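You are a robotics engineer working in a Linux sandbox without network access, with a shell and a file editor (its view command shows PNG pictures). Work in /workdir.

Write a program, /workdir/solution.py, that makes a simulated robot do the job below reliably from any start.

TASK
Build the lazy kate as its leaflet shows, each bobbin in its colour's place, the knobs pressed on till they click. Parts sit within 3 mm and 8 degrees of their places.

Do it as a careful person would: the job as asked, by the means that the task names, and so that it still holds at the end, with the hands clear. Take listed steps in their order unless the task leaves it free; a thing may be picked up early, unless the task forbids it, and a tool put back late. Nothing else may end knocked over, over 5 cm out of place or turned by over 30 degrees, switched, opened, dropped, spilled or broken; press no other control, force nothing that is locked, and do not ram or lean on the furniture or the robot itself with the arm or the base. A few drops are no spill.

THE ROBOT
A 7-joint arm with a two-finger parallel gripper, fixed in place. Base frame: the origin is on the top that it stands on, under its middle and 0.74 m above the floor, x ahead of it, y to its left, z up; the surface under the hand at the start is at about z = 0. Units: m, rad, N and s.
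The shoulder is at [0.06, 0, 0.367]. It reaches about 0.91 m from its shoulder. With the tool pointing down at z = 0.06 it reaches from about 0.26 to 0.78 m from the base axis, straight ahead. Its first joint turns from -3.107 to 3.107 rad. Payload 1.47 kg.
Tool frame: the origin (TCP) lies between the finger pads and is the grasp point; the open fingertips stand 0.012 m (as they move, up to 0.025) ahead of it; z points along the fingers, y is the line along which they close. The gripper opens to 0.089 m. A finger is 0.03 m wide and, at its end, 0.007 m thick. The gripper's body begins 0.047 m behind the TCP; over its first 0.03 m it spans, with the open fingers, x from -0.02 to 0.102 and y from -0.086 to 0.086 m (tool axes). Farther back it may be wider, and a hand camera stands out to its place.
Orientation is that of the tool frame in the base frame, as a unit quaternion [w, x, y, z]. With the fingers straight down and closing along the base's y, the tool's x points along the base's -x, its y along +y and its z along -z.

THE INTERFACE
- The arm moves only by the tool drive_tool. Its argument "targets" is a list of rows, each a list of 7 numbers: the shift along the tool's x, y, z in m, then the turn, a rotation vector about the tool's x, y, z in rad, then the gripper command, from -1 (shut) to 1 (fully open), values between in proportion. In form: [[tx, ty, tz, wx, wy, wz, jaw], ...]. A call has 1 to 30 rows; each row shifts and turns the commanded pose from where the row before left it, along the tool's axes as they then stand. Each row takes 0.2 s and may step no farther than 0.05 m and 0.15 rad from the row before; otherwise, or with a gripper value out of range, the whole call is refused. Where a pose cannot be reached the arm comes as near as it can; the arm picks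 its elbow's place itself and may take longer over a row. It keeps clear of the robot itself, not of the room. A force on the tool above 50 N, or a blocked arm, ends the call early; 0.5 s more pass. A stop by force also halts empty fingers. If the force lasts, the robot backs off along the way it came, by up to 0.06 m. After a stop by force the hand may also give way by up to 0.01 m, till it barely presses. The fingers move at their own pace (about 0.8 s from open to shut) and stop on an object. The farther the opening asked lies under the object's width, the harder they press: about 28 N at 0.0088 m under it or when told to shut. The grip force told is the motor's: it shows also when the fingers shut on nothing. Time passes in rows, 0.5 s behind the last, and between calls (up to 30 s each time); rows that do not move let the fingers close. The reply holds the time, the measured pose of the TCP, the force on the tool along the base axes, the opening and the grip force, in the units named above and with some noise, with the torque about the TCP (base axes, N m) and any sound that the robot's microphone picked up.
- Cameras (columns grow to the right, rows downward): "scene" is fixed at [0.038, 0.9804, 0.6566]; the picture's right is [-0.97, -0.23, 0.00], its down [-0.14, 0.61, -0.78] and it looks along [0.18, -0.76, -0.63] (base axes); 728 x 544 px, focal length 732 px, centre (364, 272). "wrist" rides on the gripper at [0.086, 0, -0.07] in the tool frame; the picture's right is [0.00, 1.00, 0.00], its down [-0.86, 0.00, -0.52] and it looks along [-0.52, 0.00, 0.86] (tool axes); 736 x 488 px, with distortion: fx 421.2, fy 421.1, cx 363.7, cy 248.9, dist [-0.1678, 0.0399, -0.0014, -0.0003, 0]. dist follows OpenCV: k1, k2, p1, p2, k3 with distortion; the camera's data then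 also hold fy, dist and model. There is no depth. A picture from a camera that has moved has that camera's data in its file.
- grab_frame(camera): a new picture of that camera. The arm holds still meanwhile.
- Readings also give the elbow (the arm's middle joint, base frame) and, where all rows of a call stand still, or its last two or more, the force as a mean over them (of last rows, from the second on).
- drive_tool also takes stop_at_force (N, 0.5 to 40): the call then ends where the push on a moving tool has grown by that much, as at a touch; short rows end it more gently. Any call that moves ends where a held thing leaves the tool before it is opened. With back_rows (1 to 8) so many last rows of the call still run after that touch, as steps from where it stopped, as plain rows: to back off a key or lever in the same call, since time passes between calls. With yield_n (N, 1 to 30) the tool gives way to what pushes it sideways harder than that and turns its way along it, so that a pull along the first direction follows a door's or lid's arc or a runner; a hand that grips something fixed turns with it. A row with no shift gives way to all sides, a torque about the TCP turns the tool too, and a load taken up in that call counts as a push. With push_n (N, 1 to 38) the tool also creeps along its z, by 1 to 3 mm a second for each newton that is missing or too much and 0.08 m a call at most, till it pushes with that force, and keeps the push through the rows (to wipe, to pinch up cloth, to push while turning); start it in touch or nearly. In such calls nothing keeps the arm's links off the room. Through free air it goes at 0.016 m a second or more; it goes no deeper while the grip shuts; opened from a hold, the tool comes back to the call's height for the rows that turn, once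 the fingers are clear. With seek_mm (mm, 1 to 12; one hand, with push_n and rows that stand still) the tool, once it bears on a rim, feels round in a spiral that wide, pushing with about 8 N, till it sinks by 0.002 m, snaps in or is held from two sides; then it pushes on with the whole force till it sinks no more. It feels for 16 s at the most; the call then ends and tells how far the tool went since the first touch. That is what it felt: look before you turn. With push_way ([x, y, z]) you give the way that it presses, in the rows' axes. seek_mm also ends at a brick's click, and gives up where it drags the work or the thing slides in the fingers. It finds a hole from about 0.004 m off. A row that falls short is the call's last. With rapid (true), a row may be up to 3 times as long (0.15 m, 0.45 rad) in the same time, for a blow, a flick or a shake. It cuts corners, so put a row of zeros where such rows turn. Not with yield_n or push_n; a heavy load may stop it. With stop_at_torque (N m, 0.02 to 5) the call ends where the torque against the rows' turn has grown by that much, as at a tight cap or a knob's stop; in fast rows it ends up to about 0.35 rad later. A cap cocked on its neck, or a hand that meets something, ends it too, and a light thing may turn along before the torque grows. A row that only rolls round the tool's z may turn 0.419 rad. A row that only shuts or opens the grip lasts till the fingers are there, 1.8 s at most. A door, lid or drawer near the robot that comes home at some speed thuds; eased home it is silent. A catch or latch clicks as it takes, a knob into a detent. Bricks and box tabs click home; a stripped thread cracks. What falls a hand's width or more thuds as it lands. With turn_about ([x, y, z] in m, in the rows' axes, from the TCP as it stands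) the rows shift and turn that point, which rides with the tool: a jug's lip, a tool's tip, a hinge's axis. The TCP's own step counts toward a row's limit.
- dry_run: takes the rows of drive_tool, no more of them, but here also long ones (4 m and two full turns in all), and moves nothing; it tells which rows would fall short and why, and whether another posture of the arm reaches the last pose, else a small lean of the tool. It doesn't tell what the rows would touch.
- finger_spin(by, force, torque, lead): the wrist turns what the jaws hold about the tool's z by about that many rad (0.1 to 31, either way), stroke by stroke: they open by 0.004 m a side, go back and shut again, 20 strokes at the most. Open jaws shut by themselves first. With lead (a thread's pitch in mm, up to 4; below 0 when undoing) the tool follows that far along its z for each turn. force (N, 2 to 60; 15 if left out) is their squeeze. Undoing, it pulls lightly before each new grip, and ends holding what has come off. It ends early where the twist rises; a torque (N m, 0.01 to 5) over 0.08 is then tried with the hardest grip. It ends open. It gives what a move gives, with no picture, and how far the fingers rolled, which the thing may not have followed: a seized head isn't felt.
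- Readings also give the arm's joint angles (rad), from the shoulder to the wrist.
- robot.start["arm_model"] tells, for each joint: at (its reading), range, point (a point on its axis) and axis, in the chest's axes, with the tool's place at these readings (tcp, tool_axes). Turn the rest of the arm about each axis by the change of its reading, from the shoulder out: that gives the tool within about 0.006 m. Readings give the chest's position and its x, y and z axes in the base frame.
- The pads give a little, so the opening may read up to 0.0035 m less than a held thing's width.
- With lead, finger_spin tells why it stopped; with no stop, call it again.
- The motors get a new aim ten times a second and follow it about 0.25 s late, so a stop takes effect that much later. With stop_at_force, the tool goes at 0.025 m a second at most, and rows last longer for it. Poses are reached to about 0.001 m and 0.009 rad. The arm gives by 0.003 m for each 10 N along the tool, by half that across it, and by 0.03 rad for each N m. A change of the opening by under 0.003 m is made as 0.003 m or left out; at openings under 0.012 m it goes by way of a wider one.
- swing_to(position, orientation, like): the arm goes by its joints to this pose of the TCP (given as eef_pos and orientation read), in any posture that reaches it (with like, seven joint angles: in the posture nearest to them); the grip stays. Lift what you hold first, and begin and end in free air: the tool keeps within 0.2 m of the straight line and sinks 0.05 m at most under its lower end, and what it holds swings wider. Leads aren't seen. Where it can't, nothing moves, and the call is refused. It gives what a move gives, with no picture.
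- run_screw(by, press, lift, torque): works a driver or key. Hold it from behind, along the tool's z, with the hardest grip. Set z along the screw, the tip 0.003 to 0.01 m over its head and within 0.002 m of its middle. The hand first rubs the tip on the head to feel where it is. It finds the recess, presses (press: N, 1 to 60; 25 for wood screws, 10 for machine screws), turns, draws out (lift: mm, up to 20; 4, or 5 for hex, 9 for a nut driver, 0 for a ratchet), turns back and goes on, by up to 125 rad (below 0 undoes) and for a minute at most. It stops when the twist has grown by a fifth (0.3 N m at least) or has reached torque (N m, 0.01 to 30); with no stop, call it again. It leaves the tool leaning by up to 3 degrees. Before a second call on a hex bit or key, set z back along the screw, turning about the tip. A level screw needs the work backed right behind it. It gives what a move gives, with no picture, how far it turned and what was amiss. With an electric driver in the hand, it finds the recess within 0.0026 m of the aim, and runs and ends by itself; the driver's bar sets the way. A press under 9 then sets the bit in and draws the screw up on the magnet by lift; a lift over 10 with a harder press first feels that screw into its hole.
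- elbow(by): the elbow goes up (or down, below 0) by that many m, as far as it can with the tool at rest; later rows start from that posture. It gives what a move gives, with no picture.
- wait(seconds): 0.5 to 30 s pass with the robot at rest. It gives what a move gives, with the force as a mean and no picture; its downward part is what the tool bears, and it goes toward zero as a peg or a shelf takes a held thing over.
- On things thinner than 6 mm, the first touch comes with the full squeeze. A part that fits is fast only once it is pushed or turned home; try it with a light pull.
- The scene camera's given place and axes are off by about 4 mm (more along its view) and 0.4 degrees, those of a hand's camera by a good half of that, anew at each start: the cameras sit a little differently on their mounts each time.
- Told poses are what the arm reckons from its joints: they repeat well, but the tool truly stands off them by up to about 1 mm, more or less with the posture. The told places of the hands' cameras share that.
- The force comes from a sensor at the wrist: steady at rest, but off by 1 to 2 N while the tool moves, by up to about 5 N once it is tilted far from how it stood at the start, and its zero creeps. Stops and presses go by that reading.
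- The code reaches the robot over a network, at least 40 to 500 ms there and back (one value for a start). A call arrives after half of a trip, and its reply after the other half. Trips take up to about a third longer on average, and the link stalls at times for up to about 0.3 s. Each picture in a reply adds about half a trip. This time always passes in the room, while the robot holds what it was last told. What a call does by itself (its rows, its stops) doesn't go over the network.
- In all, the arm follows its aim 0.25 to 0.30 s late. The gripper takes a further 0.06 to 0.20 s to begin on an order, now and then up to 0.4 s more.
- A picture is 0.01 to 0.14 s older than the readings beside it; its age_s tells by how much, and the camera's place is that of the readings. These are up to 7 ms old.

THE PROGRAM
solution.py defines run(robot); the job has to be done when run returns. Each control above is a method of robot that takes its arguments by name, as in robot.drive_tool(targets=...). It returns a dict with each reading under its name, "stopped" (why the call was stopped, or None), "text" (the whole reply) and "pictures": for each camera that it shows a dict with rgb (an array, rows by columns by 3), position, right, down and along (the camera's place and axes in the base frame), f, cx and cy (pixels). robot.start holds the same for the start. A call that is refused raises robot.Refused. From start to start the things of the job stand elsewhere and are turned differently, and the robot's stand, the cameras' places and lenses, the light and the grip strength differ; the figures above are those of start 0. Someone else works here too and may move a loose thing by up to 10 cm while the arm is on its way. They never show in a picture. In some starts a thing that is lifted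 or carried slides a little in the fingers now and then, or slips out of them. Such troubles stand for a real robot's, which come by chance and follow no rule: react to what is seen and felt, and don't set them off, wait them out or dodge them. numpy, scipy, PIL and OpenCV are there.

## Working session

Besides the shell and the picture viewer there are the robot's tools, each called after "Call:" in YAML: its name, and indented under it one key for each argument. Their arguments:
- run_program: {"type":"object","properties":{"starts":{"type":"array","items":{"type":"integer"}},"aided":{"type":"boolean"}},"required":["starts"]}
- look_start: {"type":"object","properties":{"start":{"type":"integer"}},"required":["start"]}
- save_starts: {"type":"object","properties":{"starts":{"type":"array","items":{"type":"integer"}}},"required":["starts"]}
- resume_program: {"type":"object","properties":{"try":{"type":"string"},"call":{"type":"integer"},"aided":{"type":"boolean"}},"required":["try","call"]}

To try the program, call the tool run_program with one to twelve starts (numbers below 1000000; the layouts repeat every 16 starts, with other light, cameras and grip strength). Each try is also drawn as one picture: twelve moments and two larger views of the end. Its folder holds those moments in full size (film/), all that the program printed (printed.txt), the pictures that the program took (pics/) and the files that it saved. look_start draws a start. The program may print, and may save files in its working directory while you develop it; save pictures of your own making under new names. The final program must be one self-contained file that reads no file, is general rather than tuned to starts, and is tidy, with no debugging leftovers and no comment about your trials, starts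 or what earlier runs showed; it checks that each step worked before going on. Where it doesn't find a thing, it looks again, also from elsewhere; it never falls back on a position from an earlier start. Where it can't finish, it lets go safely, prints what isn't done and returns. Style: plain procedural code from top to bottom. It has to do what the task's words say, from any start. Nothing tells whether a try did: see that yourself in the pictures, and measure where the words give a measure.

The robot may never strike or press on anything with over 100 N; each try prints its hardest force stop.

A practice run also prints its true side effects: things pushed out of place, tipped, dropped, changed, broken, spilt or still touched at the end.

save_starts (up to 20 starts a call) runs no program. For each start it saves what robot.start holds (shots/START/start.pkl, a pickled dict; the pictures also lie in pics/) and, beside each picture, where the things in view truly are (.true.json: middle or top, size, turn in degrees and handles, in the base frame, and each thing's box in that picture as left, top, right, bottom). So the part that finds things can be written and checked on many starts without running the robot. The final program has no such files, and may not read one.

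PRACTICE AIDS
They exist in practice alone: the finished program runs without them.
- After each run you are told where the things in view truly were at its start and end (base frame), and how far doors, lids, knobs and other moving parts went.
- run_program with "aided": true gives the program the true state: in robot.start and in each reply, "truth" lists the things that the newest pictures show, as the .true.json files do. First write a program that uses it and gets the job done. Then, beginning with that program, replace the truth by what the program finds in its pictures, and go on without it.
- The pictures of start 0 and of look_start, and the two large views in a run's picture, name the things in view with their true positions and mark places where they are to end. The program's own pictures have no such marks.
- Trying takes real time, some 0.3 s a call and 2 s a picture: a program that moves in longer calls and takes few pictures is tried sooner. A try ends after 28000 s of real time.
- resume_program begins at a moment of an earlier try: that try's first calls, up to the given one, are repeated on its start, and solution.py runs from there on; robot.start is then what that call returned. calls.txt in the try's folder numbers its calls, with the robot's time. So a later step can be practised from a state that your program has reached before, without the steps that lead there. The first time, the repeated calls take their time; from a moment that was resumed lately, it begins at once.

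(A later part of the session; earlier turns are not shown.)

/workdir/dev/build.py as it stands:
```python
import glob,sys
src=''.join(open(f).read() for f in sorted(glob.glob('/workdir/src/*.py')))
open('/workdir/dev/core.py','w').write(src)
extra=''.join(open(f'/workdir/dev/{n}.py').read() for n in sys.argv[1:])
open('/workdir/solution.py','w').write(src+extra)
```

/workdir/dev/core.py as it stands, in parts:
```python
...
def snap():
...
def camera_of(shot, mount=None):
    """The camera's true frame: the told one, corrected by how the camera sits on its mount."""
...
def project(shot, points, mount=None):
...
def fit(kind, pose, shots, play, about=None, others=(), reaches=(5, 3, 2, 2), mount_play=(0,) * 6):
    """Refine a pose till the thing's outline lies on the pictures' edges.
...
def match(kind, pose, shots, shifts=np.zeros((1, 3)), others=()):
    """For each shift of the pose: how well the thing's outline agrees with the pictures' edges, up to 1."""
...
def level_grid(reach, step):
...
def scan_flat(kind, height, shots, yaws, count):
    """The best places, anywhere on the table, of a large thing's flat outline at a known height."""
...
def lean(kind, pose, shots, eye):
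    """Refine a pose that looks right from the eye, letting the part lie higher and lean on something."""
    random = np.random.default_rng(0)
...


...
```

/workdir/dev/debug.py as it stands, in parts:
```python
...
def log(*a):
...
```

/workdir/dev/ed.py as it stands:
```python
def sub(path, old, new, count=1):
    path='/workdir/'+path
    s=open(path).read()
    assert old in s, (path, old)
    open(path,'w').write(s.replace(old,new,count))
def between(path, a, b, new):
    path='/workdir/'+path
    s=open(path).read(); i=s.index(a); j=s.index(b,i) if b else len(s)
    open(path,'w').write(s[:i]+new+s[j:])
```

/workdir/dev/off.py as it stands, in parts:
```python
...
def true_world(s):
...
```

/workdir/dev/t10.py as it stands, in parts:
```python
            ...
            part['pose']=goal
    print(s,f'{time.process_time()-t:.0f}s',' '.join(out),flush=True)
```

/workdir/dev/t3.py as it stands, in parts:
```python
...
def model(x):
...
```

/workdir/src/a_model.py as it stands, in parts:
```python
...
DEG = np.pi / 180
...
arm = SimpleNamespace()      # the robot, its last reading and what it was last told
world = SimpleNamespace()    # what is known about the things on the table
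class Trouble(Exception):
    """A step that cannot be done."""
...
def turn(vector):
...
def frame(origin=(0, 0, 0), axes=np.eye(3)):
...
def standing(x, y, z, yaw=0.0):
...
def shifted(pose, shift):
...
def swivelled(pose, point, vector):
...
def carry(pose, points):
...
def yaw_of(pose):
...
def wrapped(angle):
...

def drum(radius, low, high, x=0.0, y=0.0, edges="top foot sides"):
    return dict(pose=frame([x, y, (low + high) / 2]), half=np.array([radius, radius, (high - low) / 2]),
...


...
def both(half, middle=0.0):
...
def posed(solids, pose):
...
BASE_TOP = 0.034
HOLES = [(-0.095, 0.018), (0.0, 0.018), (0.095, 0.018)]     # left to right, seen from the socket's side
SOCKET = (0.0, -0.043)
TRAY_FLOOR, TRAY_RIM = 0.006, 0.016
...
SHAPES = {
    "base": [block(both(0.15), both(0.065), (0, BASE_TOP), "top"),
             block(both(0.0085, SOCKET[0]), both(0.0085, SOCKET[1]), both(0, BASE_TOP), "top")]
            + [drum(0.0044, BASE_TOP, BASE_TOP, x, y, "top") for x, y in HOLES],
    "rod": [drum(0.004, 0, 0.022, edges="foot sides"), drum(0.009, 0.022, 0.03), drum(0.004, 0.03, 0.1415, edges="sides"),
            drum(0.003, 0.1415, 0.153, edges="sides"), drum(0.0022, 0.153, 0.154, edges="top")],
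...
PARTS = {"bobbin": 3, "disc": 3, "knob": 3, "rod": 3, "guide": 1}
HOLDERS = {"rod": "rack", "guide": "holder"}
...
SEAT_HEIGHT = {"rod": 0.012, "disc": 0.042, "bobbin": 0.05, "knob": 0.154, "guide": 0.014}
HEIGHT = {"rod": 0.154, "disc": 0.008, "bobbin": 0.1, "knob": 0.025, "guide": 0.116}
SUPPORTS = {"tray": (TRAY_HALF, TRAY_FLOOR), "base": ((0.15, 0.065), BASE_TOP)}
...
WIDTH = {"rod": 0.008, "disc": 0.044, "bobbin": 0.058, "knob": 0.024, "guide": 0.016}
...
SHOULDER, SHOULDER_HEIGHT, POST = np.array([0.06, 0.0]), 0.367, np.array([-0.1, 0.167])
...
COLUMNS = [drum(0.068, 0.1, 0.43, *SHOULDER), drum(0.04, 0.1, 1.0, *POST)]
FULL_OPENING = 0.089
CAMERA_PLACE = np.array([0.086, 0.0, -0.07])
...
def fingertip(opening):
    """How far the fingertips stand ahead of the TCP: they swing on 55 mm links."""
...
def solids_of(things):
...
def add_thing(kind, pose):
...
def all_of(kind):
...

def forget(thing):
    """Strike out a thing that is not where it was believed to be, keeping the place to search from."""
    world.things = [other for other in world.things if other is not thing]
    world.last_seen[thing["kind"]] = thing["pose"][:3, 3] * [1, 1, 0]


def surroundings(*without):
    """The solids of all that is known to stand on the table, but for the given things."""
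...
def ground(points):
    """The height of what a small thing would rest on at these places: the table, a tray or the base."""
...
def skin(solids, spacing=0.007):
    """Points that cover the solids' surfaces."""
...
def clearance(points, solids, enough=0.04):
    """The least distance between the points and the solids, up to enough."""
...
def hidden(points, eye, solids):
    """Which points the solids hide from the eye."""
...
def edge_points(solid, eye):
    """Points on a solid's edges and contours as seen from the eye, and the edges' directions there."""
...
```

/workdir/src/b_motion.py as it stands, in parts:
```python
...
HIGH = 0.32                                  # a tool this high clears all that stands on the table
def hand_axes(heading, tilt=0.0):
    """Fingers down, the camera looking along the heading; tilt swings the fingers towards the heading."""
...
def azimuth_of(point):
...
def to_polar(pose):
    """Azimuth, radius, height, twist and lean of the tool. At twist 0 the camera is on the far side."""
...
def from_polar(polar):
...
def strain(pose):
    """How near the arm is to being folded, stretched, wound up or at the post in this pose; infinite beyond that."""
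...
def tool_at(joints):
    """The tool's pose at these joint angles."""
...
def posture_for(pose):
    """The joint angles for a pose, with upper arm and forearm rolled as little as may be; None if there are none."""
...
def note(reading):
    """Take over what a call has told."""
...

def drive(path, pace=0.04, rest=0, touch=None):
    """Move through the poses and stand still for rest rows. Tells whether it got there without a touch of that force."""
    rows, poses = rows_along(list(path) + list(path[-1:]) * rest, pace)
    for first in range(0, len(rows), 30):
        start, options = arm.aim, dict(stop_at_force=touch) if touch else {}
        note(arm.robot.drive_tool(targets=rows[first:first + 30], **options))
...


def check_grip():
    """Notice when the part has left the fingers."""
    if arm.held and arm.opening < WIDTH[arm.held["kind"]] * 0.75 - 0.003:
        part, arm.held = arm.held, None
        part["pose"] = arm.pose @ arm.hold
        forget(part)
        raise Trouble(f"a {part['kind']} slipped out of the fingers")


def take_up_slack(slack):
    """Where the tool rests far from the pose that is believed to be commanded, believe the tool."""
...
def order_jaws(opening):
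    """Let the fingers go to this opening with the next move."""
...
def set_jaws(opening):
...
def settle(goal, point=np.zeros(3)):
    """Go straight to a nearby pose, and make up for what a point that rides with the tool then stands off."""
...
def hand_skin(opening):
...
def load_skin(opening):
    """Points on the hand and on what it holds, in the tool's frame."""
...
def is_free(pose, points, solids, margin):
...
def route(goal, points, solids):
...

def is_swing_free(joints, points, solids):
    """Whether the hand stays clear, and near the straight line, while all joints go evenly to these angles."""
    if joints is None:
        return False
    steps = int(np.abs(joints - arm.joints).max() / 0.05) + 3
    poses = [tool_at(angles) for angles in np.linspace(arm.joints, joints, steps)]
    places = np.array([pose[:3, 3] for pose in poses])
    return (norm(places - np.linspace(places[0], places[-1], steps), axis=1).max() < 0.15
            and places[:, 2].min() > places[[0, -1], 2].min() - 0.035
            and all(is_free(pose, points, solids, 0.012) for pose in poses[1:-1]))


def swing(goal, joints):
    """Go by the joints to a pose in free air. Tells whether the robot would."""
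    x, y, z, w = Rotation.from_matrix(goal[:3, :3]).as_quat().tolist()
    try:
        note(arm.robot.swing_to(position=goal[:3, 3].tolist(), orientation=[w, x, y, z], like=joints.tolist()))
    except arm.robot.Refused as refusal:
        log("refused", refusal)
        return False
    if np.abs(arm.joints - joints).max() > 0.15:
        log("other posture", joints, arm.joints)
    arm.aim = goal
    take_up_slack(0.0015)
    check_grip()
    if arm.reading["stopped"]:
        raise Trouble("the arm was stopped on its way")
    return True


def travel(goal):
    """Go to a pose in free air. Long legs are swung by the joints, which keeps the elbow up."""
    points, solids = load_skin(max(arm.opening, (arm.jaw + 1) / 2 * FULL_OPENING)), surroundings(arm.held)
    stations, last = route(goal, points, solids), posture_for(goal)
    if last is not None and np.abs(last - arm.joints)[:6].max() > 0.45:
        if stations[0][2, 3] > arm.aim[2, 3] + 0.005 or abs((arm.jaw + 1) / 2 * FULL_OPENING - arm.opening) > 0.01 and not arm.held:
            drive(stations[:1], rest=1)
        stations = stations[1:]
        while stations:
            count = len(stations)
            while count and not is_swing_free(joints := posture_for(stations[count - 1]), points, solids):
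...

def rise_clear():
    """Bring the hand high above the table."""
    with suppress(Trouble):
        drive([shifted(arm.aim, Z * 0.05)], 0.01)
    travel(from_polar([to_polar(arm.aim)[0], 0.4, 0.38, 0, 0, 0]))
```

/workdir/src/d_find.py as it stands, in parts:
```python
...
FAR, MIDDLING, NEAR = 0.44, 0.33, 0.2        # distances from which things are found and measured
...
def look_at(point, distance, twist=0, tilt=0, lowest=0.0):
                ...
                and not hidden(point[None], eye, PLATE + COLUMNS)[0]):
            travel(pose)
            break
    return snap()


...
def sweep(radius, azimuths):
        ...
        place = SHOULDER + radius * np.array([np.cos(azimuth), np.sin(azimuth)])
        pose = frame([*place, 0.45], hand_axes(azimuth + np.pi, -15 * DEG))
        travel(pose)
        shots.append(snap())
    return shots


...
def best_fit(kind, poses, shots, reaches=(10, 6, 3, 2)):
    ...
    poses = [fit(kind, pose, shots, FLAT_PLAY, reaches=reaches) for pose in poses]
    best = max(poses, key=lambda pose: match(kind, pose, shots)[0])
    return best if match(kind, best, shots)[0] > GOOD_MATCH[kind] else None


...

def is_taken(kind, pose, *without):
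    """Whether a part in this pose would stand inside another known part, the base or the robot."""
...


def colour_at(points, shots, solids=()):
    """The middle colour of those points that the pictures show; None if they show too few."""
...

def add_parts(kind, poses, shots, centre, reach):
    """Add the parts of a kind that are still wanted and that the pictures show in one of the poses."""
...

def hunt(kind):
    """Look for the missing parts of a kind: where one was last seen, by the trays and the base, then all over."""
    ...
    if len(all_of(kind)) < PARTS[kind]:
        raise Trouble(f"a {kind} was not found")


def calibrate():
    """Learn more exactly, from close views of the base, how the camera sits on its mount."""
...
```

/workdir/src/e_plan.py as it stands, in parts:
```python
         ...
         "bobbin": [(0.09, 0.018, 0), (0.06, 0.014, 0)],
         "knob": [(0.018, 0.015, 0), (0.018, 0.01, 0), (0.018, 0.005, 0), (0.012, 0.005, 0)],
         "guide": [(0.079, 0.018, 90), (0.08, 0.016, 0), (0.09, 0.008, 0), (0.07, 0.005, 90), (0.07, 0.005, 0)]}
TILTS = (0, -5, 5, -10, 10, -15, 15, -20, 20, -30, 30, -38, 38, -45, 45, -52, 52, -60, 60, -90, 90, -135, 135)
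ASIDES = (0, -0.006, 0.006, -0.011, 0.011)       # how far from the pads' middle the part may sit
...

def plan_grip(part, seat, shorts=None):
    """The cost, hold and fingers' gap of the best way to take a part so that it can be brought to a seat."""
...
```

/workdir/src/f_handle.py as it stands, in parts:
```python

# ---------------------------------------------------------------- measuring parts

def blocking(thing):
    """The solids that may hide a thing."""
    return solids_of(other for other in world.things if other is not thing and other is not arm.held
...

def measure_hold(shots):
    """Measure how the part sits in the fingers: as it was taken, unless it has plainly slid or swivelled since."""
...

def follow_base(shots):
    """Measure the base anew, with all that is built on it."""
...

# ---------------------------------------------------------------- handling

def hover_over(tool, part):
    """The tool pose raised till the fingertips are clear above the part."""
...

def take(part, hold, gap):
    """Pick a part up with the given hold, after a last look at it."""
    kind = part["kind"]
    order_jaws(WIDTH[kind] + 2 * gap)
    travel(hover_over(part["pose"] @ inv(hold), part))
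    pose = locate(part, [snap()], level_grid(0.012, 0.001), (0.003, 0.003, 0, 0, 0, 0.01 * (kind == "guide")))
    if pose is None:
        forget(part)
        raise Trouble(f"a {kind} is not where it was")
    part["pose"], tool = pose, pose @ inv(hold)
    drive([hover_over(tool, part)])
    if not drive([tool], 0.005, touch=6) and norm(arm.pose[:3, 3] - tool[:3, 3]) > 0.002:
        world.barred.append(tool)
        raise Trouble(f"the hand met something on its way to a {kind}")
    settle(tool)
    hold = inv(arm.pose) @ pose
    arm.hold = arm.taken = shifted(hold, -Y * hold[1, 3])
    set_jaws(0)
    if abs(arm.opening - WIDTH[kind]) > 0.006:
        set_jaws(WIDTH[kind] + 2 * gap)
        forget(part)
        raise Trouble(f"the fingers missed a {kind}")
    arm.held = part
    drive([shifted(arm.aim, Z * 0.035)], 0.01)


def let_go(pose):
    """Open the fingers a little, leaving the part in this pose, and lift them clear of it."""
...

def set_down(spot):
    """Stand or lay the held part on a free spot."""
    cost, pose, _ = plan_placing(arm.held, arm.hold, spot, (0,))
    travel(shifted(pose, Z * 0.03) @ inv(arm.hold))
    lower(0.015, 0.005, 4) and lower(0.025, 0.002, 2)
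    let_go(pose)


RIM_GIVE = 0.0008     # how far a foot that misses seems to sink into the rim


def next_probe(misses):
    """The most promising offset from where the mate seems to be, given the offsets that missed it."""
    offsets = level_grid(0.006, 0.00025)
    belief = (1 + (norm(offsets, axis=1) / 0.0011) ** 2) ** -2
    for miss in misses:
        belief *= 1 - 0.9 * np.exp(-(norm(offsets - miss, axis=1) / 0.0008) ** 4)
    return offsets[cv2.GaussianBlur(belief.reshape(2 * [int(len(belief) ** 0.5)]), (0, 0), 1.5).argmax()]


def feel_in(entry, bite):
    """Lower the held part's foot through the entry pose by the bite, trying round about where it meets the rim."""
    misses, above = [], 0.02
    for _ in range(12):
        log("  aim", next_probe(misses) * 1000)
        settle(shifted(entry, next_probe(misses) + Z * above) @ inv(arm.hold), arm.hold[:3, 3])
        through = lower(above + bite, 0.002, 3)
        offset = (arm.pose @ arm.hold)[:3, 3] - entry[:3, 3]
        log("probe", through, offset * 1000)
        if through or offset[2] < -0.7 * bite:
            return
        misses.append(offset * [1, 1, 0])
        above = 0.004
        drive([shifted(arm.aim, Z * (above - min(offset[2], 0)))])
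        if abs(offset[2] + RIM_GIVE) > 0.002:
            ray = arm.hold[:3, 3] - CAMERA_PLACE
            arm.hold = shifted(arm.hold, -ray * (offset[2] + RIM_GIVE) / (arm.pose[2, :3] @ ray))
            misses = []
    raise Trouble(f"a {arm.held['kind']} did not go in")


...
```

View /workdir/dev/a.png

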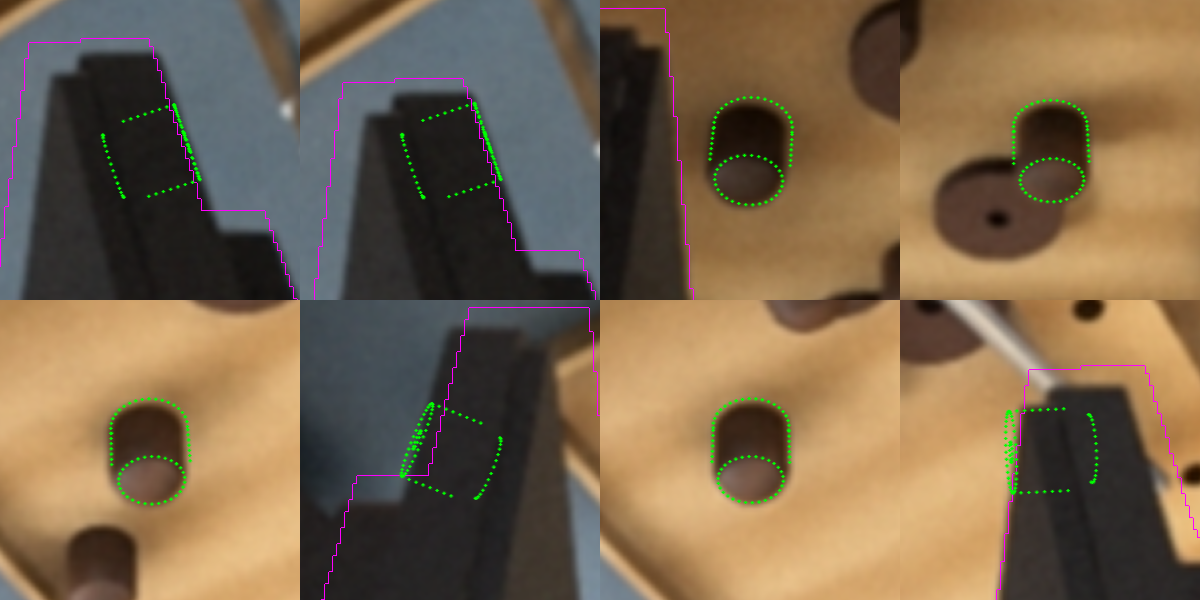

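```bash
cd /workdir; cat > src/d_stray.py <<'E'


# ---------------------------------------------------------------- finding things anew

# How a loose part can rest: the height of its middle, its axis's angle from upright and its roll about that axis.
RESTS = {"rod": [(0.0066, 93, 0)], "disc": [(0.004, 0, 0), (0.013, 25, 0)], "bobbin": [(0.05, 0, 0), (0.029, 90, 0)],
         "knob": [(0.0125, 0, 0), (0.012, 90, 0), (0.011, 180, 0)],
         "guide": [(0.058, 0, 0), (0.008, 90, 90), (0.01, 88, 0)]}
NEARBY, LEVEL_PLAY = level_grid(0.012, 0.001), (0.003, 0.003, 0, 0, 0, 0.015)


def resting_poses(kind, rest, count):
    """A part resting so above the origin, turned in count ways if that makes a difference."""
    height, pitch, roll = rest
    pose = frame(Z * height, turn(Y * pitch * DEG) @ turn(Z * roll * DEG)) @ frame(-Z * HEIGHT[kind] / 2)
    count = count if pitch % 180 else 16 if kind == "guide" else 1
    return [standing(0, 0, 0, yaw) @ pose for yaw in np.linspace(0, 2 * np.pi, count, endpoint=False)]


def blocking(thing):
    """The solids that may hide a thing."""
    return solids_of(other for other in world.things if other is not thing and other is not arm.held
                     and norm(other["pose"][:3, 3] - thing["pose"][:3, 3]) < 0.25)


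def locate(thing, shots, shifts=NEARBY, play=LEVEL_PLAY):
    """A thing's pose, measured anew near where it is believed to be; None if it is not seen there."""
    kind, others = thing["kind"], blocking(thing)
    pose = shifted(thing["pose"], shifts[match(kind, thing["pose"], shots, shifts, others).argmax()])
    pose = fit(kind, pose, shots, play, frame(pose[:3, 3]), others)
    score = match(kind, pose, shots, others=others)[0]
    log("locate", kind, score, (pose - thing["pose"])[:3, 3] * 1000)
    return pose if score > GOOD_MATCH[kind] else None


def sight(part, shots, shifts=NEARBY, play=LEVEL_PLAY):
    """Like locate, but with a closer look from several sides before the part is taken to be gone."""
    pose = locate(part, shots, shifts, play) if shots else None
    if pose is None:
        pose = locate(part, look_round(middle_of(part), NEAR, (-60, 10, 80)), shifts, play)
    return pose


def move_along(support, pose):
    """Give the base or a tray a new pose, and take along what stands on it."""
    back, half = inv(support["pose"]), SUPPORTS[support["kind"]][0]
    for thing in world.things:
        if np.all(np.abs((back @ thing["pose"])[:2, 3]) < half):
            thing["pose"] = pose @ back @ thing["pose"]


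def follow(support):
    """Measure the base or a tray anew, searching for it if it has been moved. Gives the pictures of it."""
    kind, top = support["kind"], BASE_TOP if support is world.base else TRAY_RIM
    for _ in range(2):
        shots = look_round(carry(support["pose"], Z * 0.04), MIDDLING, (-70, 0, 70), 0, 0.22)
        pose = locate(support, shots, level_grid(0.004, 0.001))
        if pose is not None:
            move_along(support, pose)
            return shots
        shots += look_round(support["pose"][:3, 3], FAR, (-50, 50), -10, HIGH)
        found = scan_flat(kind, top, shots, yaw_of(support["pose"]) + np.arange(-87, 90, 3) * DEG, 4)
        pose = best_fit(kind, [pose for _, pose in found if norm((pose - support["pose"])[:3, 3]) < 0.16], shots)
        if pose is not None:
            move_along(support, pose)
    raise Trouble(f"the {kind} was not found again")


def unexplained(shot):
    """The picture without the edges of the fingers and of the things that are known."""
    eye, keep = camera_of(shot)[:3, 3], cv2.erode(shot["clear"], np.ones((7, 7), np.uint8))
    solids = [solid for thing in world.things for solid in posed(SHAPES[thing["kind"]], thing["pose"])]
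    for solid in solids:
        points, ways = edge_points(dict(solid, edges="top foot sides" if solid["half"][2] else "top"), eye)
        shown = ~hidden(points, eye, solids) & ((points - eye) @ shot["told"][:3, 2] > 0.05)
        ways *= max(solid["half"].max() / 22, 0.0013)
        strokes = np.stack([project(shot, points - ways), project(shot, points + ways)], axis=1)
        cv2.polylines(keep, np.rint(strokes[shown]).astype(np.int32), False, 0, 4)
    return dict(shot, edges=shot["edges"] * keep)


def lean(kind, pose, shots, eye):
    """Refine a pose that looks right from the eye, letting the part lie higher and lean on something."""
    random = np.random.default_rng(0)
    for scale in (1, 0.6, 0.35, 0.2):
        middle = middle_of(dict(kind=kind, pose=pose))
        ray = (eye - middle) / (eye - middle)[2]
        shifts = scale * random.normal(size=(300, 5)) @ np.vstack([0.002 * np.eye(3), 0.015 * ray, 0.005 * pose[:3, 2]])
        turns = scale * random.normal(size=(50, 3)) * (0.17, 0.17, 0.07)
        shifts[0] = turns[0] = 0
        tries = [swivelled(pose, middle, vector) for vector in turns]
        scores = np.array([match(kind, tried, shots, shifts) for tried in tries])
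        row, column = np.unravel_index(scores.argmax(), scores.shape)
        pose = shifted(tries[row], shifts[column])
    return fit(kind, pose, shots, (0.002, 0.002, 0.002, 0.05, 0.05, 0.05), frame(middle), reaches=(3, 2))


def strays(kind, shots, centre, reach, step, count):
    """Scores and poses, the best first, of an unknown part that stands, lies or leans near the centre."""
    shots, found = [unexplained(shot) for shot in shots], []
    for rest, shot in product(RESTS[kind], shots):
        poses = resting_poses(kind, rest, max(int(2.4 * HEIGHT[kind] / step), 12))
        for pose in search(kind, poses, [shot], centre, reach, step, count):
            middle = middle_of(dict(kind=kind, pose=pose))
            flat = fit(kind, pose, shots, LEVEL_PLAY, frame(middle), reaches=(3, 2))
            leaning = lean(kind, pose, shots, camera_of(shot)[:3, 3])
            middle = middle_of(dict(kind=kind, pose=leaning))
            reverse = fit(kind, swivelled(leaning, middle, leaning[:3, 0] * np.pi), shots, LEVEL_PLAY, frame(middle), reaches=(3, 2))
            for handicap, pose in ((0, flat), (0.05, leaning), (0.06, reverse)):
                if not is_taken(kind, pose) and (pose[2, 2] > -0.3 or kind == "knob"):
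                    found.append((match(kind, pose, shots, others=blocking(dict(pose=pose)))[0] - handicap, pose))
    return sorted(found, key=lambda entry: -entry[0])


def is_missing(kind):
    return len(all_of(kind)) < PARTS[kind]


def hunt(kind):
    """Look for the missing parts of a kind: where one was last seen, then farther and farther from there."""
    start = world.last_seen.get(kind, world.base["pose"][:3, 3]) * [1, 1, 0]
    centres = [np.r_[SHOULDER, 0] + turn(Z * azimuth * DEG) @ X * radius
               for radius, step in ((0.3, 50), (0.56, 28)) for azimuth in range(-100, 101, step)]
    for centre in [start] + sorted(centres, key=lambda centre: norm(centre - start)):
        if not is_missing(kind):
            return
        examined = []
        for score, rough in strays(kind, look_round(centre, FAR, (-60, 10, 80), 0, 0.22), centre, 0.22, 0.003, 2):
            place = middle_of(dict(kind=kind, pose=rough))
            if is_missing(kind) and score > 0.35 and len(examined) < 4 and all(norm(place - other) > 0.025 for other in examined):
                examined.append(place)
                shots = look_round(place, NEAR + HEIGHT[kind] / 3, (-70, 0, 70))
                found = strays(kind, shots, place, 0.02, 0.0016, 1)
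                log("stray", kind, score, place * 1000, [f"{s:.2f}/{np.arccos(min(p[2, 2], 1)) / DEG:.0f}" for s, p in found[:6]])
                if found and found[0][0] > STRAY_MATCH[kind]:
                    add_part(kind, found[0][1], shots)
    if is_missing(kind):
        raise Trouble(f"a {kind} was not found")


STRAY_MATCH = {"bobbin": 0.42, "disc": 0.5, "knob": 0.5, "rod": 0.45, "guide": 0.42}
E
cat > /tmp/e5.py <<'E'
import sys; sys.path.insert(0,'/workdir/dev')
from ed import *
between('src/d_find.py','def add_parts(kind','def calibrate','''def add_part(kind, pose, shots):
    colour = yarn_colour(pose, shots) if kind == "bobbin" else 0
    if colour is not None:
        add_thing(kind, pose)["colour"] = colour


def find_parts(kind, shots, centre):
    """Add the parts of a kind that are still wanted and that the pictures show standing round the centre."""
    found = []
    for pose in search(kind, [np.eye(4)], shots, centre, 0.25, 0.002, 8) if is_missing(kind) else ():
        if not is_taken(kind, pose):
            pose = fit(kind, pose, shots, (0.003, 0.003, 0, 0, 0, 0), reaches=(3, 2))
            found.append((match(kind, pose, shots, others=solids_of(all_of("bobbin")))[0], pose))
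    log("candidates", kind, [f"{score:.2f}" for score, _ in found])
    for score, pose in sorted(found, key=lambda entry: -entry[0]):
        if score > GOOD_MATCH[kind] and is_missing(kind) and not is_taken(kind, pose):
            add_part(kind, pose, shots)


''')
between('src/d_find.py','def is_taken(','def colour_at','''def is_taken(kind, pose):
    """Whether a part in this pose would be inside the table, a known thing or the robot."""
    axis = carry(pose, np.linspace(0.2, 0.8, 7)[:, None] * Z * HEIGHT[kind])
    return np.any(axis[:, 2] < ground(axis)) or clearance(axis, surroundings() + COLUMNS) < 0.001


''')
sub('src/d_find.py','''    best = max(poses, key=lambda pose: match(kind, pose, shots)[0])
    return best if match(kind, best, shots)[0] > GOOD_MATCH[kind] else None''','''    scores = [match(kind, pose, shots)[0] for pose in poses]
    return poses[np.argmax(scores)] if max(scores, default=0) > GOOD_MATCH[kind] else None''')
sub('src/d_find.py','''            travel(pose)
            break
    return snap()''','''            with suppress(Trouble):
                travel(pose)
            break
    return snap()''')
sub('src/d_find.py','''        pose = frame([*place, 0.45], hand_axes(azimuth + np.pi, -15 * DEG))
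        travel(pose)
''','''        with suppress(Trouble):
            travel(frame([*place, 0.45], hand_axes(azimuth + np.pi, -15 * DEG)))
''')
between('src/d_stray.py','def is_missing','def hunt','')
sub('src/a_model.py','def forget(thing):','''def is_missing(kind):
    return len(all_of(kind)) < PARTS[kind]


def forget(thing):''')
sub('src/a_model.py','''= thing["pose"][:3, 3] * [1, 1, 0]''','''= thing.get("dropped", thing["pose"])[:3, 3]''')
# motion
sub('src/b_motion.py','''def drive(path, pace=0.04, rest=0, touch=None):
    """Move through the poses and stand still for rest rows. Tells whether it got there without a touch of that force."""''','''def drive(path, pace=0.04, rest=0, touch=None, **options):
    """Move through the poses and stand still for rest rows. Tells whether it got there without a touch of that force."""
    options = dict(options, stop_at_force=touch) if touch else options''')
sub('src/b_motion.py','start, options = arm.aim, dict(stop_at_force=touch) if touch else {}','start = arm.aim')
sub('src/b_motion.py','''        part, arm.held = arm.held, None
        part["pose"] = arm.pose @ arm.hold
        forget(part)
''','''        part, arm.held = arm.held, None
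        part["dropped"] = arm.pose @ arm.hold
''')
between('src/b_motion.py','def is_swing_free','def rise_clear','''def is_swing_free(joints, points, solids):
    """Whether the hand stays high, or else clear and near the straight line, while all joints go to these angles."""
    steps = int(np.abs(joints - arm.joints).max() / 0.05) + 3
    poses = [tool_at(angles) for angles in np.linspace(arm.joints, joints, steps)]
    places = np.array([pose[:3, 3] for pose in poses])
    lower_end = places[[0, -1], 2].min()
    return lower_end > HIGH + 0.1 or (norm(places - np.linspace(places[0], places[-1], steps), axis=1).max() < 0.15
                                      and places[:, 2].min() > lower_end - 0.035
                                      and all(is_free(pose, points, solids, 0.012) for pose in poses[1:-1]))


def swing(goal, points, solids):
    """Go by the joints to a pose in free air, if the way is free and the robot will. Tells whether it went."""
    joints = posture_for(goal)
    if joints is None or not is_swing_free(joints, points, solids):
        return False
    x, y, z, w = Rotation.from_matrix(goal[:3, :3]).as_quat().tolist()
    try:
        note(arm.robot.swing_to(position=goal[:3, 3].tolist(), orientation=[w, x, y, z], like=joints.tolist()))
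    except arm.robot.Refused:
        log("refused", joints, arm.joints)
        return False
    if np.abs(arm.joints - joints).max() > 0.35:
        log("other posture", joints, arm.joints)
    arm.aim = goal
    take_up_slack(0.0015)
    check_grip()
    if arm.reading["stopped"]:
        raise Trouble("the arm was stopped on its way")
    return True


def travel(goal):
    """Go to a pose in free air. Long legs are swung by the joints, which keeps the elbow up."""
    opening = arm.opening if arm.held else (arm.jaw + 1) / 2 * FULL_OPENING
    points, solids = load_skin(max(arm.opening, opening)), surroundings(arm.held)
    stations, last = route(goal, points, solids), posture_for(goal)
    if stations[0][2, 3] > arm.aim[2, 3] + 0.005 or abs(opening - arm.opening) > 0.01:
        drive(stations[:1], rest=1)
    stations = stations[1:]
    while stations and last is not None and np.abs(last - arm.joints)[:6].max() > 0.45:
        count = len(stations)
        while count and not swing(stations[count - 1], points, solids):
            count = count * 2 // 3
        if not count:
            drive(stations[:3])
        stations = stations[count or 3:]
    if stations or norm(arm.aim - goal) > 0.001:
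        drive(stations + [goal], rest=1)


''')
between('src/e_plan.py','def plan_grip(',None,'''def plan_grip(part, goals, shorts=(0,)):
    """The best way to take a part and bring it to one of the goals: cost, hold, the fingers' gap and that goal."""
    kind, best = part["kind"], (np.inf, None, None, None)
    options = [(rank / 2 + abs(tilt) / 8 + abs(aside) * 120, (*grip, tilt, aside))
               for (rank, grip), tilt, aside in product(enumerate(GRIPS[kind]), TILTS, ASIDES)]
    for cost, grip in sorted(options):
        if cost + 0.3 < best[0]:
            hold = hold_for(kind, *grip)
            taking = min(((pose_cost(part, part["pose"], hold @ spin, gap) + extra, hold @ spin, gap)
                          for spin in spins_of(kind) for gap, extra in ((0.009, 0), (0.004, 0.6))),
                         key=lambda option: option[0])
            for rank, goal in enumerate(goals):
                if cost + taking[0] + rank / 8 < best[0]:
                    total = cost + taking[0] + rank / 8 + plan_placing(part, hold, goal, shorts)[0]
                    best = min(best, (total, *taking[1:], goal), key=lambda option: option[0])
    return best


def open_places(part):
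    """Places on the trays' floors, the most open and the handiest first."""
    solids = surroundings(part)
    places = [carry(tray["pose"], [x, y, TRAY_FLOOR]) for tray in all_of("tray")
              for x, y in product(np.linspace(-0.06, 0.06, 4), np.linspace(-0.075, 0.075, 5))]
    return sorted(places, key=lambda place: abs(norm(place[:2] - SHOULDER) - 0.42) / 8 - clearance(place[None], solids, 0.07))


def free_spots(part, lying):
    """Poses in which the part could stand, or else lie, in the open with its top end away from the robot."""
    kind, solids, spots = part["kind"], surroundings(part), []
    rests = [rest for rest in RESTS[kind] if (60 < rest[1] < 120 if lying else rest[1] == 0)]
    for place, rest, yaw in product(open_places(part)[:8], rests, (0, -50, 50)):
        spot = standing(*place, azimuth_of(place) + yaw * DEG) @ resting_poses(kind, rest, 1)[0]
        if (lying or yaw == 0 or kind == "guide") and clearance(skin(posed(SHAPES[kind], spot)), solids) > 0.008:
            spots.append(spot)
    return spots
''')
sub('src/e_plan.py','-90, 90, -135, 135)','-90, 90, -120, 120, -128, 128, -142, 142)')
sub('src/e_plan.py','(0.012, 0.005, 0)]','(0.012, 0.005, 0), (0.007, 0.005, 0)]')
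between('src/f_handle.py','# ---------------------------------------------------------------- measuring parts','def measure_hold','''# ---------------------------------------------------------------- handling

''')
between('src/f_handle.py','def follow_base','def hover_over','')
between('src/f_handle.py','def take(part','def let_go','''def take(part, hold, gap):
    """Pick a part up with the given hold, after a last look at it."""
    kind = part["kind"]
    order_jaws(WIDTH[kind] + 2 * gap)
    travel(hover_over(part["pose"] @ inv(hold), part))
    pose = locate(part, [snap()])
    if pose is None:
        world.barred.append(part["pose"] @ inv(hold))
        raise Trouble(f"a {kind} is not where it was")
    part["pose"], tool = pose, pose @ inv(hold)
    drive([hover_over(tool, part)])
    if not drive([tool], 0.005, touch=6) and norm(arm.pose[:3, 3] - tool[:3, 3]) > 0.002:
        world.barred.append(tool)
        raise Trouble(f"the hand met something on its way to a {kind}")
    settle(tool, Z * fingertip(WIDTH[kind]))
    hold = inv(arm.pose) @ pose
    arm.hold = arm.taken = shifted(hold, -Y * carry(hold, Z * (inv(hold)[2, 3]))[1])
    set_jaws(0)
    if abs(arm.opening - WIDTH[kind]) > 0.007:
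        set_jaws(WIDTH[kind] + 2 * gap)
        raise Trouble(f"the fingers missed a {kind}")
    arm.held = part
    part.pop("dropped", None)
    drive([shifted(arm.aim, Z * 0.035)], 0.01)


''')
between('src/f_handle.py','def set_down','RIM_GIVE =','''def set_down(spot):
    """Stand or lay the held part on a free spot."""
    _, pose, _ = plan_placing(arm.held, arm.hold, spot, (0,))
    travel(shifted(pose, Z * 0.035) @ inv(arm.hold))
    if lower(0.02, 0.005, 4):
        lower(0.03, 0.002, 2)
    let_go(pose)


def unload():
    """Lower whatever is in the fingers, as it is, onto the most open place, and leave it there."""
    part, place = arm.held, open_places(arm.held)[0]
    over = from_polar([azimuth_of(place), norm(place[:2] - SHOULDER), 0.2, *to_polar(arm.aim)[3:]])
    foot = carry(over, arm.hold[:3, 3])
    travel(shifted(over, (place - foot) * [1, 1, 0]))
    lower(0.19, 0.004, 3)
    if part:
        part["pose"], arm.held = standing(*place, yaw_of(arm.pose @ arm.hold)), None
    set_jaws(arm.opening + 0.016)
    drive([shifted(arm.aim, Z * 0.12)], 0.015)


def touch_top(part, way=np.zeros(3)):
    """Bring the shut fingertips down on the middle of a part's top, with room to go this way from there."""
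    top = np.r_[middle_of(part)[:2], skin(solids_of([part]))[:, 2].max()]
    solids, options = surroundings(part) + COLUMNS, []
    for heading, tilt in product(range(0, 360, 15), (0, -8, 8, -16, 16)):
        axes = hand_axes(heading * DEG, tilt * DEG)
        tool = frame(top - axes @ Z * fingertip(0), axes)
        room = min(clearance(carry(tool, hand_skin(0)) + shift, solids, 0.01) for shift in (Z * 0.001, way))
        options.append((strain(tool) + abs(tilt) / 4 - 800 * room, tool))
    order_jaws(0)
    travel(shifted(min(options, key=lambda option: option[0])[1], Z * 0.02))
    if lower(0.035, 0.003, 3):
        raise Trouble(f"a {part['kind']} was not felt in its place")


def press(part, forces):
    """Press on a part's top, harder each time, till it clicks."""
    touch_top(part)
    for force in forces:
        if not arm.clicked:
            lower(0.028, 0.001, force)
            log("pressed", force, arm.clicked, (carry(arm.pose, Z * fingertip(0)) - part["pose"][:3, 3]) * 1000, arm.force)
    drive([shifted(arm.aim, Z * 0.03)], 0.01)


def draw_out(part):
    """Slide a part that cannot be gripped where it lies into the open, with the fingertips on its top."""
    points, solids = skin(solids_of([part]), 0.004), surroundings(part)
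    way = max((turn(Z * angle * DEG) @ X * 0.03 for angle in range(0, 360, 15)),
              key=lambda way: sum(clearance(points + way * share + Z * 0.001, solids, 0.02) for share in (0.2, 0.6, 1)))
    touch_top(part, way)
    drive([shifted(arm.aim, way)], 0.003, push_n=5)
    drive([shifted(arm.aim, Z * 0.05)], 0.01)
    part["pose"] = shifted(part["pose"], way)


# ---------------------------------------------------------------- putting parts in their places

''')
between('src/f_handle.py','def feel_in',None,'''def feel_in(entry, bite, tries):
    """Lower the held part's foot through the entry pose by the bite, trying round about where it meets the rim."""
    misses, above = [], 0.02
    for _ in range(tries):
        log("  aim", next_probe(misses) * 1000)
        settle(shifted(entry, next_probe(misses) + Z * above) @ inv(arm.hold), arm.hold[:3, 3])
        through = lower(above + bite, 0.002, 3)
        offset = (arm.pose @ arm.hold)[:3, 3] - entry[:3, 3]
        log("probe", through, offset * 1000)
        if through or offset[2] < -0.7 * bite:
            return True
        misses.append(offset * [1, 1, 0])
        above = 0.004
        drive([shifted(arm.aim, Z * (above - min(offset[2], 0)))])
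        if abs(offset[2] + RIM_GIVE) > 0.002:
            ray = arm.hold[:3, 3] - CAMERA_PLACE
            arm.hold = shifted(arm.hold, -ray * (offset[2] + RIM_GIVE) / min(arm.pose[2, :3] @ ray, -0.5 * norm(ray)))
            misses = []
    return False


def seat_of(step):
    kind, place = step
    return world.base["pose"] @ frame([*(SOCKET if kind == "guide" else HOLES[place]), SEAT_HEIGHT[kind]])


def aim_at(step):
    """Bring the held part over its place and measure both. Gives its seat, its entry and how far short it stops."""
    kind, place = step
    cost, pose, short = plan_placing(arm.held, arm.hold, seat_of(step), SHORT[kind])
    if cost == np.inf:
        raise Trouble(f"a {kind} cannot be brought to its place in this grip")
    spin = inv(seat_of(step)) @ pose
    rise = (BASE_TOP if kind in HOLDERS else SEAT_HEIGHT["rod"] + HEIGHT["rod"]) - SEAT_HEIGHT[kind]
    tool, shots = shifted(pose, Z * (rise + 0.025)) @ inv(arm.hold), []
    for side in (-1, 1):
        travel(shifted(tool, (tool[:3, :3] @ [-0.025, side * 0.05, 0]) * [1, 1, 0]))
        shots.append(snap())
    measure_hold(shots)
    base = locate(world.base, shots, level_grid(0.004, 0.001), (0.002, 0.002, 0, 0, 0, 0.01))
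    if base is None:
        follow(world.base)
    else:
        move_along(world.base, base)
    seat = seat_of(step) @ spin
    entry = shifted(seat, Z * rise)
    if kind not in HOLDERS:
        rod = locate(world.built["rod", place], shots, np.zeros((1, 3)), (0.0005, 0.0005, 0.0005, 0.02, 0.02, 0))
        if rod is not None:
            entry[:2, 3] = carry(rod, Z * HEIGHT["rod"])[:2]
    return seat, entry, short


def put(step):
    """Put the held part in its place. It is let go only when it is felt to have gone in."""
    part, (kind, place) = arm.held, step
    for tries in (4, 10, 14):
        seat, entry, short = aim_at(step)
        travel(shifted(entry, Z * 0.024) @ inv(arm.hold))
        if feel_in(entry, min(entry[2, 3] - seat[2, 3] - (short or 0.003), 0.018), tries):
            rest = (arm.pose @ arm.hold)[2, 3] - seat[2, 3] - (short or -0.012)
            if rest > 0.001:
                lower(rest, 0.004, 7)
            above = (arm.pose @ arm.hold)[2, 3] - seat[2, 3]
            log("down", ((arm.pose @ arm.hold)[:3, 3] - seat[:3, 3]) * 1000)
            if above < short + 0.008:
                let_go(seat)
                world.built[step] = part
                if kind == "disc":
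                    drive([hover_over(arm.aim, world.built["rod", place])], 0.015)
                return
        drive([shifted(entry, Z * 0.024) @ inv(arm.hold)], 0.01)
    raise Trouble(f"a {kind} did not go in")
''')
E
python3 /tmp/e5.py; cat > src/g_job.py <<'E'


# ---------------------------------------------------------------- the job

STEPS = [(kind, place) for kind in ("rod", "disc", "bobbin", "knob") for place in range(3)] + [("guide", 0)]
PLACE_NAMES = ("left", "middle", "right")
UP_AND_DOWN, SEAT_PLAY = np.outer(np.arange(-3, 16), Z) / 1000, (0.0005, 0.0005, 0.003, 0, 0, 0)
SEATED = 0.0022      # the most that a part may be seen to stand above its seat


def begin(robot):
    arm.robot, arm.held, arm.jaw, arm.clicked, arm.camera_places = robot, None, 1.0, False, []
    world.things, world.barred, world.last_seen = [], [], {}
    world.surveyed, world.built, world.done = False, {}, set()
    note(robot.start)
    arm.aim = arm.pose
    arm.model = {name: np.array(values) for name, values in robot.start["arm_model"].items()}
    arm.model.update(tool=arm.pose, point=arm.model["point"] + robot.start["chest position"])


def survey():
    """Find the base, the leaflet, the trays and the parts."""
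    drive([shifted(arm.aim, Z * max(0.44 - arm.aim[2, 3], 0))])
    world.things, arm.mount = [], np.zeros(6)
    find_base()
    world.colours = read_leaflet()
    for side in (-1, 1):
        tray, shots = find_tray(side)
        find_holders(tray, shots)
        for kind in ("bobbin", "disc", "knob"):
            find_parts(kind, shots, tray["pose"][:3, 3])
    for tray in all_of("tray"):
        if is_missing("rod") or is_missing("guide"):
            find_holders(tray, look_round(carry(tray["pose"], Z * 0.04), MIDDLING, (-100, -35, 35, 100), 10, 0.22))
    calibrate()
    world.surveyed = True


def loose(kind):
    return [part for part in all_of(kind) if not any(part is other for other in [arm.held, *world.built.values()])]


def verify(part, shots):
    """Measure a loose part anew, or strike it out if it is gone."""
    pose = sight(part, shots)
    if pose is None:
        forget(part)
    else:
        part["pose"] = pose


def review(step):
    """After a mishap: get the hand clear and empty, and look what has moved."""
    rise_clear()
    if arm.jaw == -1 and arm.opening > 0.003 and not (arm.held and step[0] == "rod"):
        unload()
    for part in loose(step[0]):
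        if "dropped" in part and norm((part["dropped"] - seat_of(step))[:2, 3]) < 0.006:
            part["pose"], world.built[step] = seat_of(step), part
    shots = [shot for support in [world.base] + all_of("tray") for shot in follow(support)]
    for kind in PARTS:
        for part in loose(kind):
            verify(part, [shot for shot in shots if norm((shot["told"] - part["pose"])[:2, 3]) < 0.4])


def choose(step):
    """The part for a step: of the bobbins the one of the place's colour, of the others the one most in the open."""
    kind, place = step
    for wanted in PARTS:
        hunt(wanted)
    if kind == "bobbin":
        hues = [hue_of(colour) for colour in world.colours[place:]]
        return min(permutations(loose(kind)),
                   key=lambda order: sum(norm(hue_of(part["colour"]) - hue) for part, hue in zip(order, hues)))[0]
    return min(loose(kind), key=lambda part: plan_direct(part, step)[0])


def plan_direct(part, step):
    """The plan for bringing a part to its place in one grip. Only a rod, which cannot stand, goes there from lying."""
    goals = [seat_of(step)] if part["pose"][2, 2] > 0.7 or part["kind"] == "rod" else []
    return plan_grip(part, goals, SHORT[part["kind"]])


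def fetch(step):
    """Take the part for a step. One that lies badly for it is first stood up, laid anew or drawn into the open."""
    for _ in range(6):
        part = choose(step)
        cost, hold, gap, _ = plan_direct(part, step)
        log("plan", cost)
        if hold is not None:
            return take(part, hold, gap)
        for lying in (False, True):
            if hold is None:
                cost, hold, gap, spot = plan_grip(part, free_spots(part, lying))
                log("stage", lying, cost)
        if hold is None:
            draw_out(part)
        else:
            take(part, hold, gap)
            set_down(spot)
        verify(part, [snap()])
    raise Trouble(f"no grip on a {step[0]} was found")


def height_in_place(step, shots):
    """How far above its seat the step's part is seen to stand."""
    part = world.built[step]
    pose = sight(part, shots, UP_AND_DOWN, SEAT_PLAY)
    if pose is None:
        del world.built[step]
        world.done.discard(step)
        forget(part)
        raise Trouble(f"a {step[0]} is not in its place")
    return pose[2, 3] - part["pose"][2, 3]


def do_step(step):
    """Put a part in its place, see that it is there, and press it home if it needs that."""
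    kind = step[0]
    if step not in world.built:
        if not arm.held:
            fetch(step)
        arm.clicked = False
        put(step)
    height = height_in_place(step, [snap()])
    if kind == "knob" and not arm.clicked:
        press(world.built[step], (20, 30, 40))
        if not arm.clicked:
            raise Trouble("a knob did not click")
    elif kind != "knob" and height > SEATED:
        if kind in HOLDERS:
            press(world.built[step], (12,))
        if height_in_place(step, []) > SEATED:
            raise Trouble(f"a {kind} did not go all the way down")
    world.done.add(step)


def inspect():
    """Look at the finished kate from two sides."""
    shots = look_round(carry(world.base["pose"], Z * 0.08), MIDDLING, (-50, 50), -15, 0.25)
    for step in STEPS:
        if step[0] in ("bobbin", "knob", "guide"):
            height_in_place(step, shots)


def run(robot):
    begin(robot)
    step, troubles = STEPS[0], []
    while not troubles or troubles.count(troubles[-1]) < 4 and len(troubles) < 20:
        try:
            if world.surveyed:
                review(step)
            else:
                survey()
            for step in STEPS:
                if step not in world.done:
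                    log("STEP", step)
                    do_step(step)
            inspect()
            break
        except Trouble as trouble:
            print(f"Trouble: {trouble}.")
            log("TROUBLE", trouble)
            troubles.append((step, str(trouble)))
    with suppress(Trouble):
        if arm.held:
            rise_clear()
            unload()
    with suppress(Trouble):
        rise_clear()
    undone = [kind if kind == "guide" else f"{PLACE_NAMES[place]} {kind}" for kind, place in STEPS if (kind, place) not in world.done]
    print(f"Not done: {', '.join(undone)}." if undone else "The lazy kate is built.")
E
python3 dev/build.py debug; python3 -c "import solution" && rm -f log.txt; grep -n "follow_base\|add_parts\|push_down\|span_of" src/*.py
```

```text
(no output)
```

```bash
cd /workdir; python3 - <<'E'
import sys; sys.path.insert(0,'/workdir/dev')
from ed import *
sub('src/f_handle.py','-Y * carry(hold, Z * (inv(hold)[2, 3]))[1])','-Y * hold[1, 3])')
E
python3 dev/build.py debug; cd dev; cat > t25.py <<'E'
from off import *
core.log=lambda *a:None
kind=sys.argv[1]; rng=np.random.default_rng(int(sys.argv[2]))
def desc(part,hold,goal,shorts):
    tool=part['pose']@inv(hold); c2,g2,short=plan_placing(part,hold,goal,shorts); t2=g2@inv(hold)
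    ang=lambda t:np.degrees(np.arccos(-t[2,2]))*(1 if t[2,0]<0 else -1)
    return f"h{(inv(hold)@[0,0,fingertip(WIDTH[kind])-.005,1])[2]*1000:.0f} pick{ang(tool):.0f} put{ang(t2):.0f}"
for n in range(int(sys.argv[3])):
    s=int(rng.integers(16)); true_world(s); world.built={}; part=all_of(kind)[0]; step=(kind,0 if kind=='guide' else int(rng.integers(3)))
    for k in ('rod','disc','bobbin','knob'):
        for i,p in enumerate(all_of(k)):
            if STEPS.index((k,i))<STEPS.index(step) and p is not part: p['pose']=seat_of((k,i))
    home=part['pose'][:3,3]*[1,1,0]
    while True:
        u=rng.random(); place=home*u+(1-u)*seat_of(step)[:3,3]*[1,1,0]+rng.normal(size=3)*[.06,.06,0]; place[2]=ground(place[None])[0]
        rests=[r for r in RESTS[kind] if r[1]>60]; rest=rests[rng.integers(len(rests))]
        pose=standing(*place,rng.random()*6.28)@resting_poses(kind,rest,1)[0]
        if clearance(skin(posed(SHAPES[kind],pose))+Z*.001,surroundings(part))>0.0005: break
    part['pose']=pose; t=time.process_time(); out=[]
    for _ in range(4):
        cost,hold,gap,goal=plan_direct(part,step)
        if hold is not None: out.append(f'direct {cost:.1f} '+desc(part,hold,goal,SHORT[kind])); break
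        for lying in (False,True):
            if hold is None: cost,hold,gap,spot=plan_grip(part,free_spots(part,lying)); L=lying
        if hold is None:
            points, solids = skin(solids_of([part]), 0.004), surroundings(part)
            way = max((turn(Z * angle * DEG) @ X * 0.03 for angle in range(0, 360, 15)), key=lambda way: sum(clearance(points + way * share + Z * 0.001, solids, 0.02) for share in (0.2, 0.6, 1)))
            out.append('DRAG'); part['pose']=shifted(part['pose'],way)
        else:
            out.append(f"{'lay' if L else 'stand'} {cost:.1f} "+desc(part,hold,spot,(0,))); part['pose']=spot
    print(kind,s,rest[1],f'r{norm(place[:2]-SHOULDER):.2f} z{place[2]:.3f} yaw{wrapped(np.arctan2(pose[1,2],pose[0,2])-azimuth_of(place))/DEG:.0f}',' > '.join(out),f'{time.process_time()-t:.0f}s',flush=True)
E
export OMP_NUM_THREADS=1 OPENBLAS_NUM_THREADS=1; (timeout 280 python3 t25.py rod 0 12 > /tmp/a1 & timeout 280 python3 t25.py knob 0 12 > /tmp/a2; wait; timeout 280 python3 t25.py bobbin 0 10 >> /tmp/a1 & timeout 280 python3 t25.py guide 0 10 >> /tmp/a2; wait); cat /tmp/a1 /tmp/a2
```

```text
rod 13 93 r0.44 z0.034 yaw-34 direct 9.9 h112 pick-44 put60 3s
rod 8 93 r0.36 z0.000 yaw117 DRAG > DRAG > DRAG > DRAG 37s
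rod 11 93 r0.34 z0.034 yaw-27 direct 10.4 h107 pick-36 put60 3s
rod 1 93 r0.30 z0.034 yaw62 direct 11.9 h74 pick-56 put38 2s
rod 12 93 r0.31 z0.034 yaw-139 DRAG > DRAG > direct 11.5 h72 pick-50 put52 20s
rod 15 93 r0.21 z0.034 yaw-149 DRAG > DRAG > DRAG > DRAG 24s
rod 14 93 r0.29 z0.034 yaw-36 lay 12.2 h80 pick3 put3 > lay 13.0 h74 pick3 put3 > lay 13.0 h74 pick3 put3 > lay 13.0 h74 pick3 put3 29s
rod 12 93 r0.34 z0.034 yaw-51 DRAG > direct 10.1 h112 pick-33 put60 12s
rod 11 93 r0.19 z0.034 yaw-142 DRAG > DRAG > DRAG > DRAG 28s
rod 10 93 r0.25 z0.034 yaw88 lay 17.0 h69 pick3 put3 > lay 19.4 h69 pick3 put3 > lay 19.4 h69 pick3 put3 > lay 19.4 h69 pick3 put3 29s
rod 12 93 r0.51 z0.000 yaw-121 DRAG > DRAG > DRAG > DRAG 37s
rod 3 93 r0.30 z0.034 yaw-86 DRAG > direct 7.8 h108 pick-55 put38 12s
bobbin 13 90 r0.58 z0.000 yaw-124 stand 9.1 h73 pick-47 put45 > direct 0.0 h77 pick-0 put-0 10s
bobbin 14 90 r0.53 z0.006 yaw-168 stand 7.2 h54 pick-38 put52 > direct 0.0 h77 pick-0 put-0 6s
bobbin 11 90 r0.46 z0.006 yaw136 lay 13.6 h60 pick-0 put-0 > stand 7.6 h54 pick38 put-52 > direct 0.0 h77 pick-0 put-0 24s
bobbin 14 90 r0.54 z0.006 yaw9 lay 11.7 h90 pick-15 putnan > lay 11.7 h90 pick-15 putnan > lay 11.7 h90 pick-15 putnan > lay 11.7 h90 pick-15 putnan 28s
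bobbin 2 90 r0.43 z0.000 yaw-177 stand 9.3 h74 pick-33 put60 > direct 0.0 h77 pick-0 put-0 8s
bobbin 13 90 r0.57 z0.034 yaw114 stand 4.6 h79 pick-61 put30 > direct 0.0 h77 pick-0 put-0 10s
bobbin 11 90 r0.42 z0.000 yaw-98 stand 9.6 h73 pick-54 put38 > direct 0.0 h77 pick-0 put-0 10s
bobbin 14 90 r0.57 z0.006 yaw-77 stand 9.6 h50 pick40 put-52 > direct 0.0 h77 pick-0 put-0 9s
bobbin 2 90 r0.52 z0.006 yaw-155 stand 6.0 h76 pick-54 put38 > direct 1.1 h77 pick5 put5 9s
bobbin 12 90 r0.45 z0.034 yaw-76 lay 13.3 h66 pick-15 put-0 > stand 11.4 h46 pick33 put-60 > direct 0.0 h77 pick-0 put-0 22s
knob 13 180 r0.22 z0.006 yaw48 DRAG > DRAG > DRAG > DRAG 157s
guide 13 88 r0.55 z0.034 yaw-49 DRAG > DRAG > lay 21.5 h75 pick-32 put-32 > lay 15.3 h70 pick-2 put-2 13s
guide 8 90 r0.46 z0.006 yaw139 stand 8.5 h64 pick-60 put30 > direct 3.4 h66 pick5 put5 6s
guide 13 88 r0.75 z0.006 yaw-62 lay 28.1 h75 pick-40 put-40 > lay 15.3 h70 pick-2 put-2 > stand 11.3 h79 pick28 put-60 > direct 2.5 h66 pick-0 put-0 7s
guide 6 88 r0.37 z0.006 yaw-20 stand 8.9 h79 pick36 put-52 > direct 6.1 h70 pick10 put10 8s
guide 3 88 r0.57 z0.006 yaw104 stand 7.5 h82 pick-58 put30 > direct 1.4 h66 pick-0 put-0 2s
guide 15 90 r0.49 z0.000 yaw-135 DRAG > stand 11.5 h60 pick-30 put60 > direct 7.5 h72 pick15 put15 15s
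guide 6 90 r0.45 z0.006 yaw-72 stand 11.1 h61 pick-38 put52 > direct 5.4 h70 pick10 put10 9s
guide 11 90 r0.51 z0.006 yaw12 stand 11.7 h60 pick30 put-60 > direct 2.4 h66 pick-0 put-0 3s
guide 13 90 r0.67 z0.006 yaw-158 stand 12.6 h60 pick-30 put60 > direct 1.6 h66 pick-0 put-0 2s
guide 13 88 r0.62 z0.000 yaw109 DRAG > lay 18.6 h59 pick-2 put-2 > stand 10.7 h79 pick36 put-52 > direct 2.5 h66 pick-0 put-0 9s/workdir/dev/t25.py:6: RuntimeWarning: invalid value encountered in arccos
  ang=lambda t:np.degrees(np.arccos(-t[2,2]))*(1 if t[2,0]<0 else -1)
```

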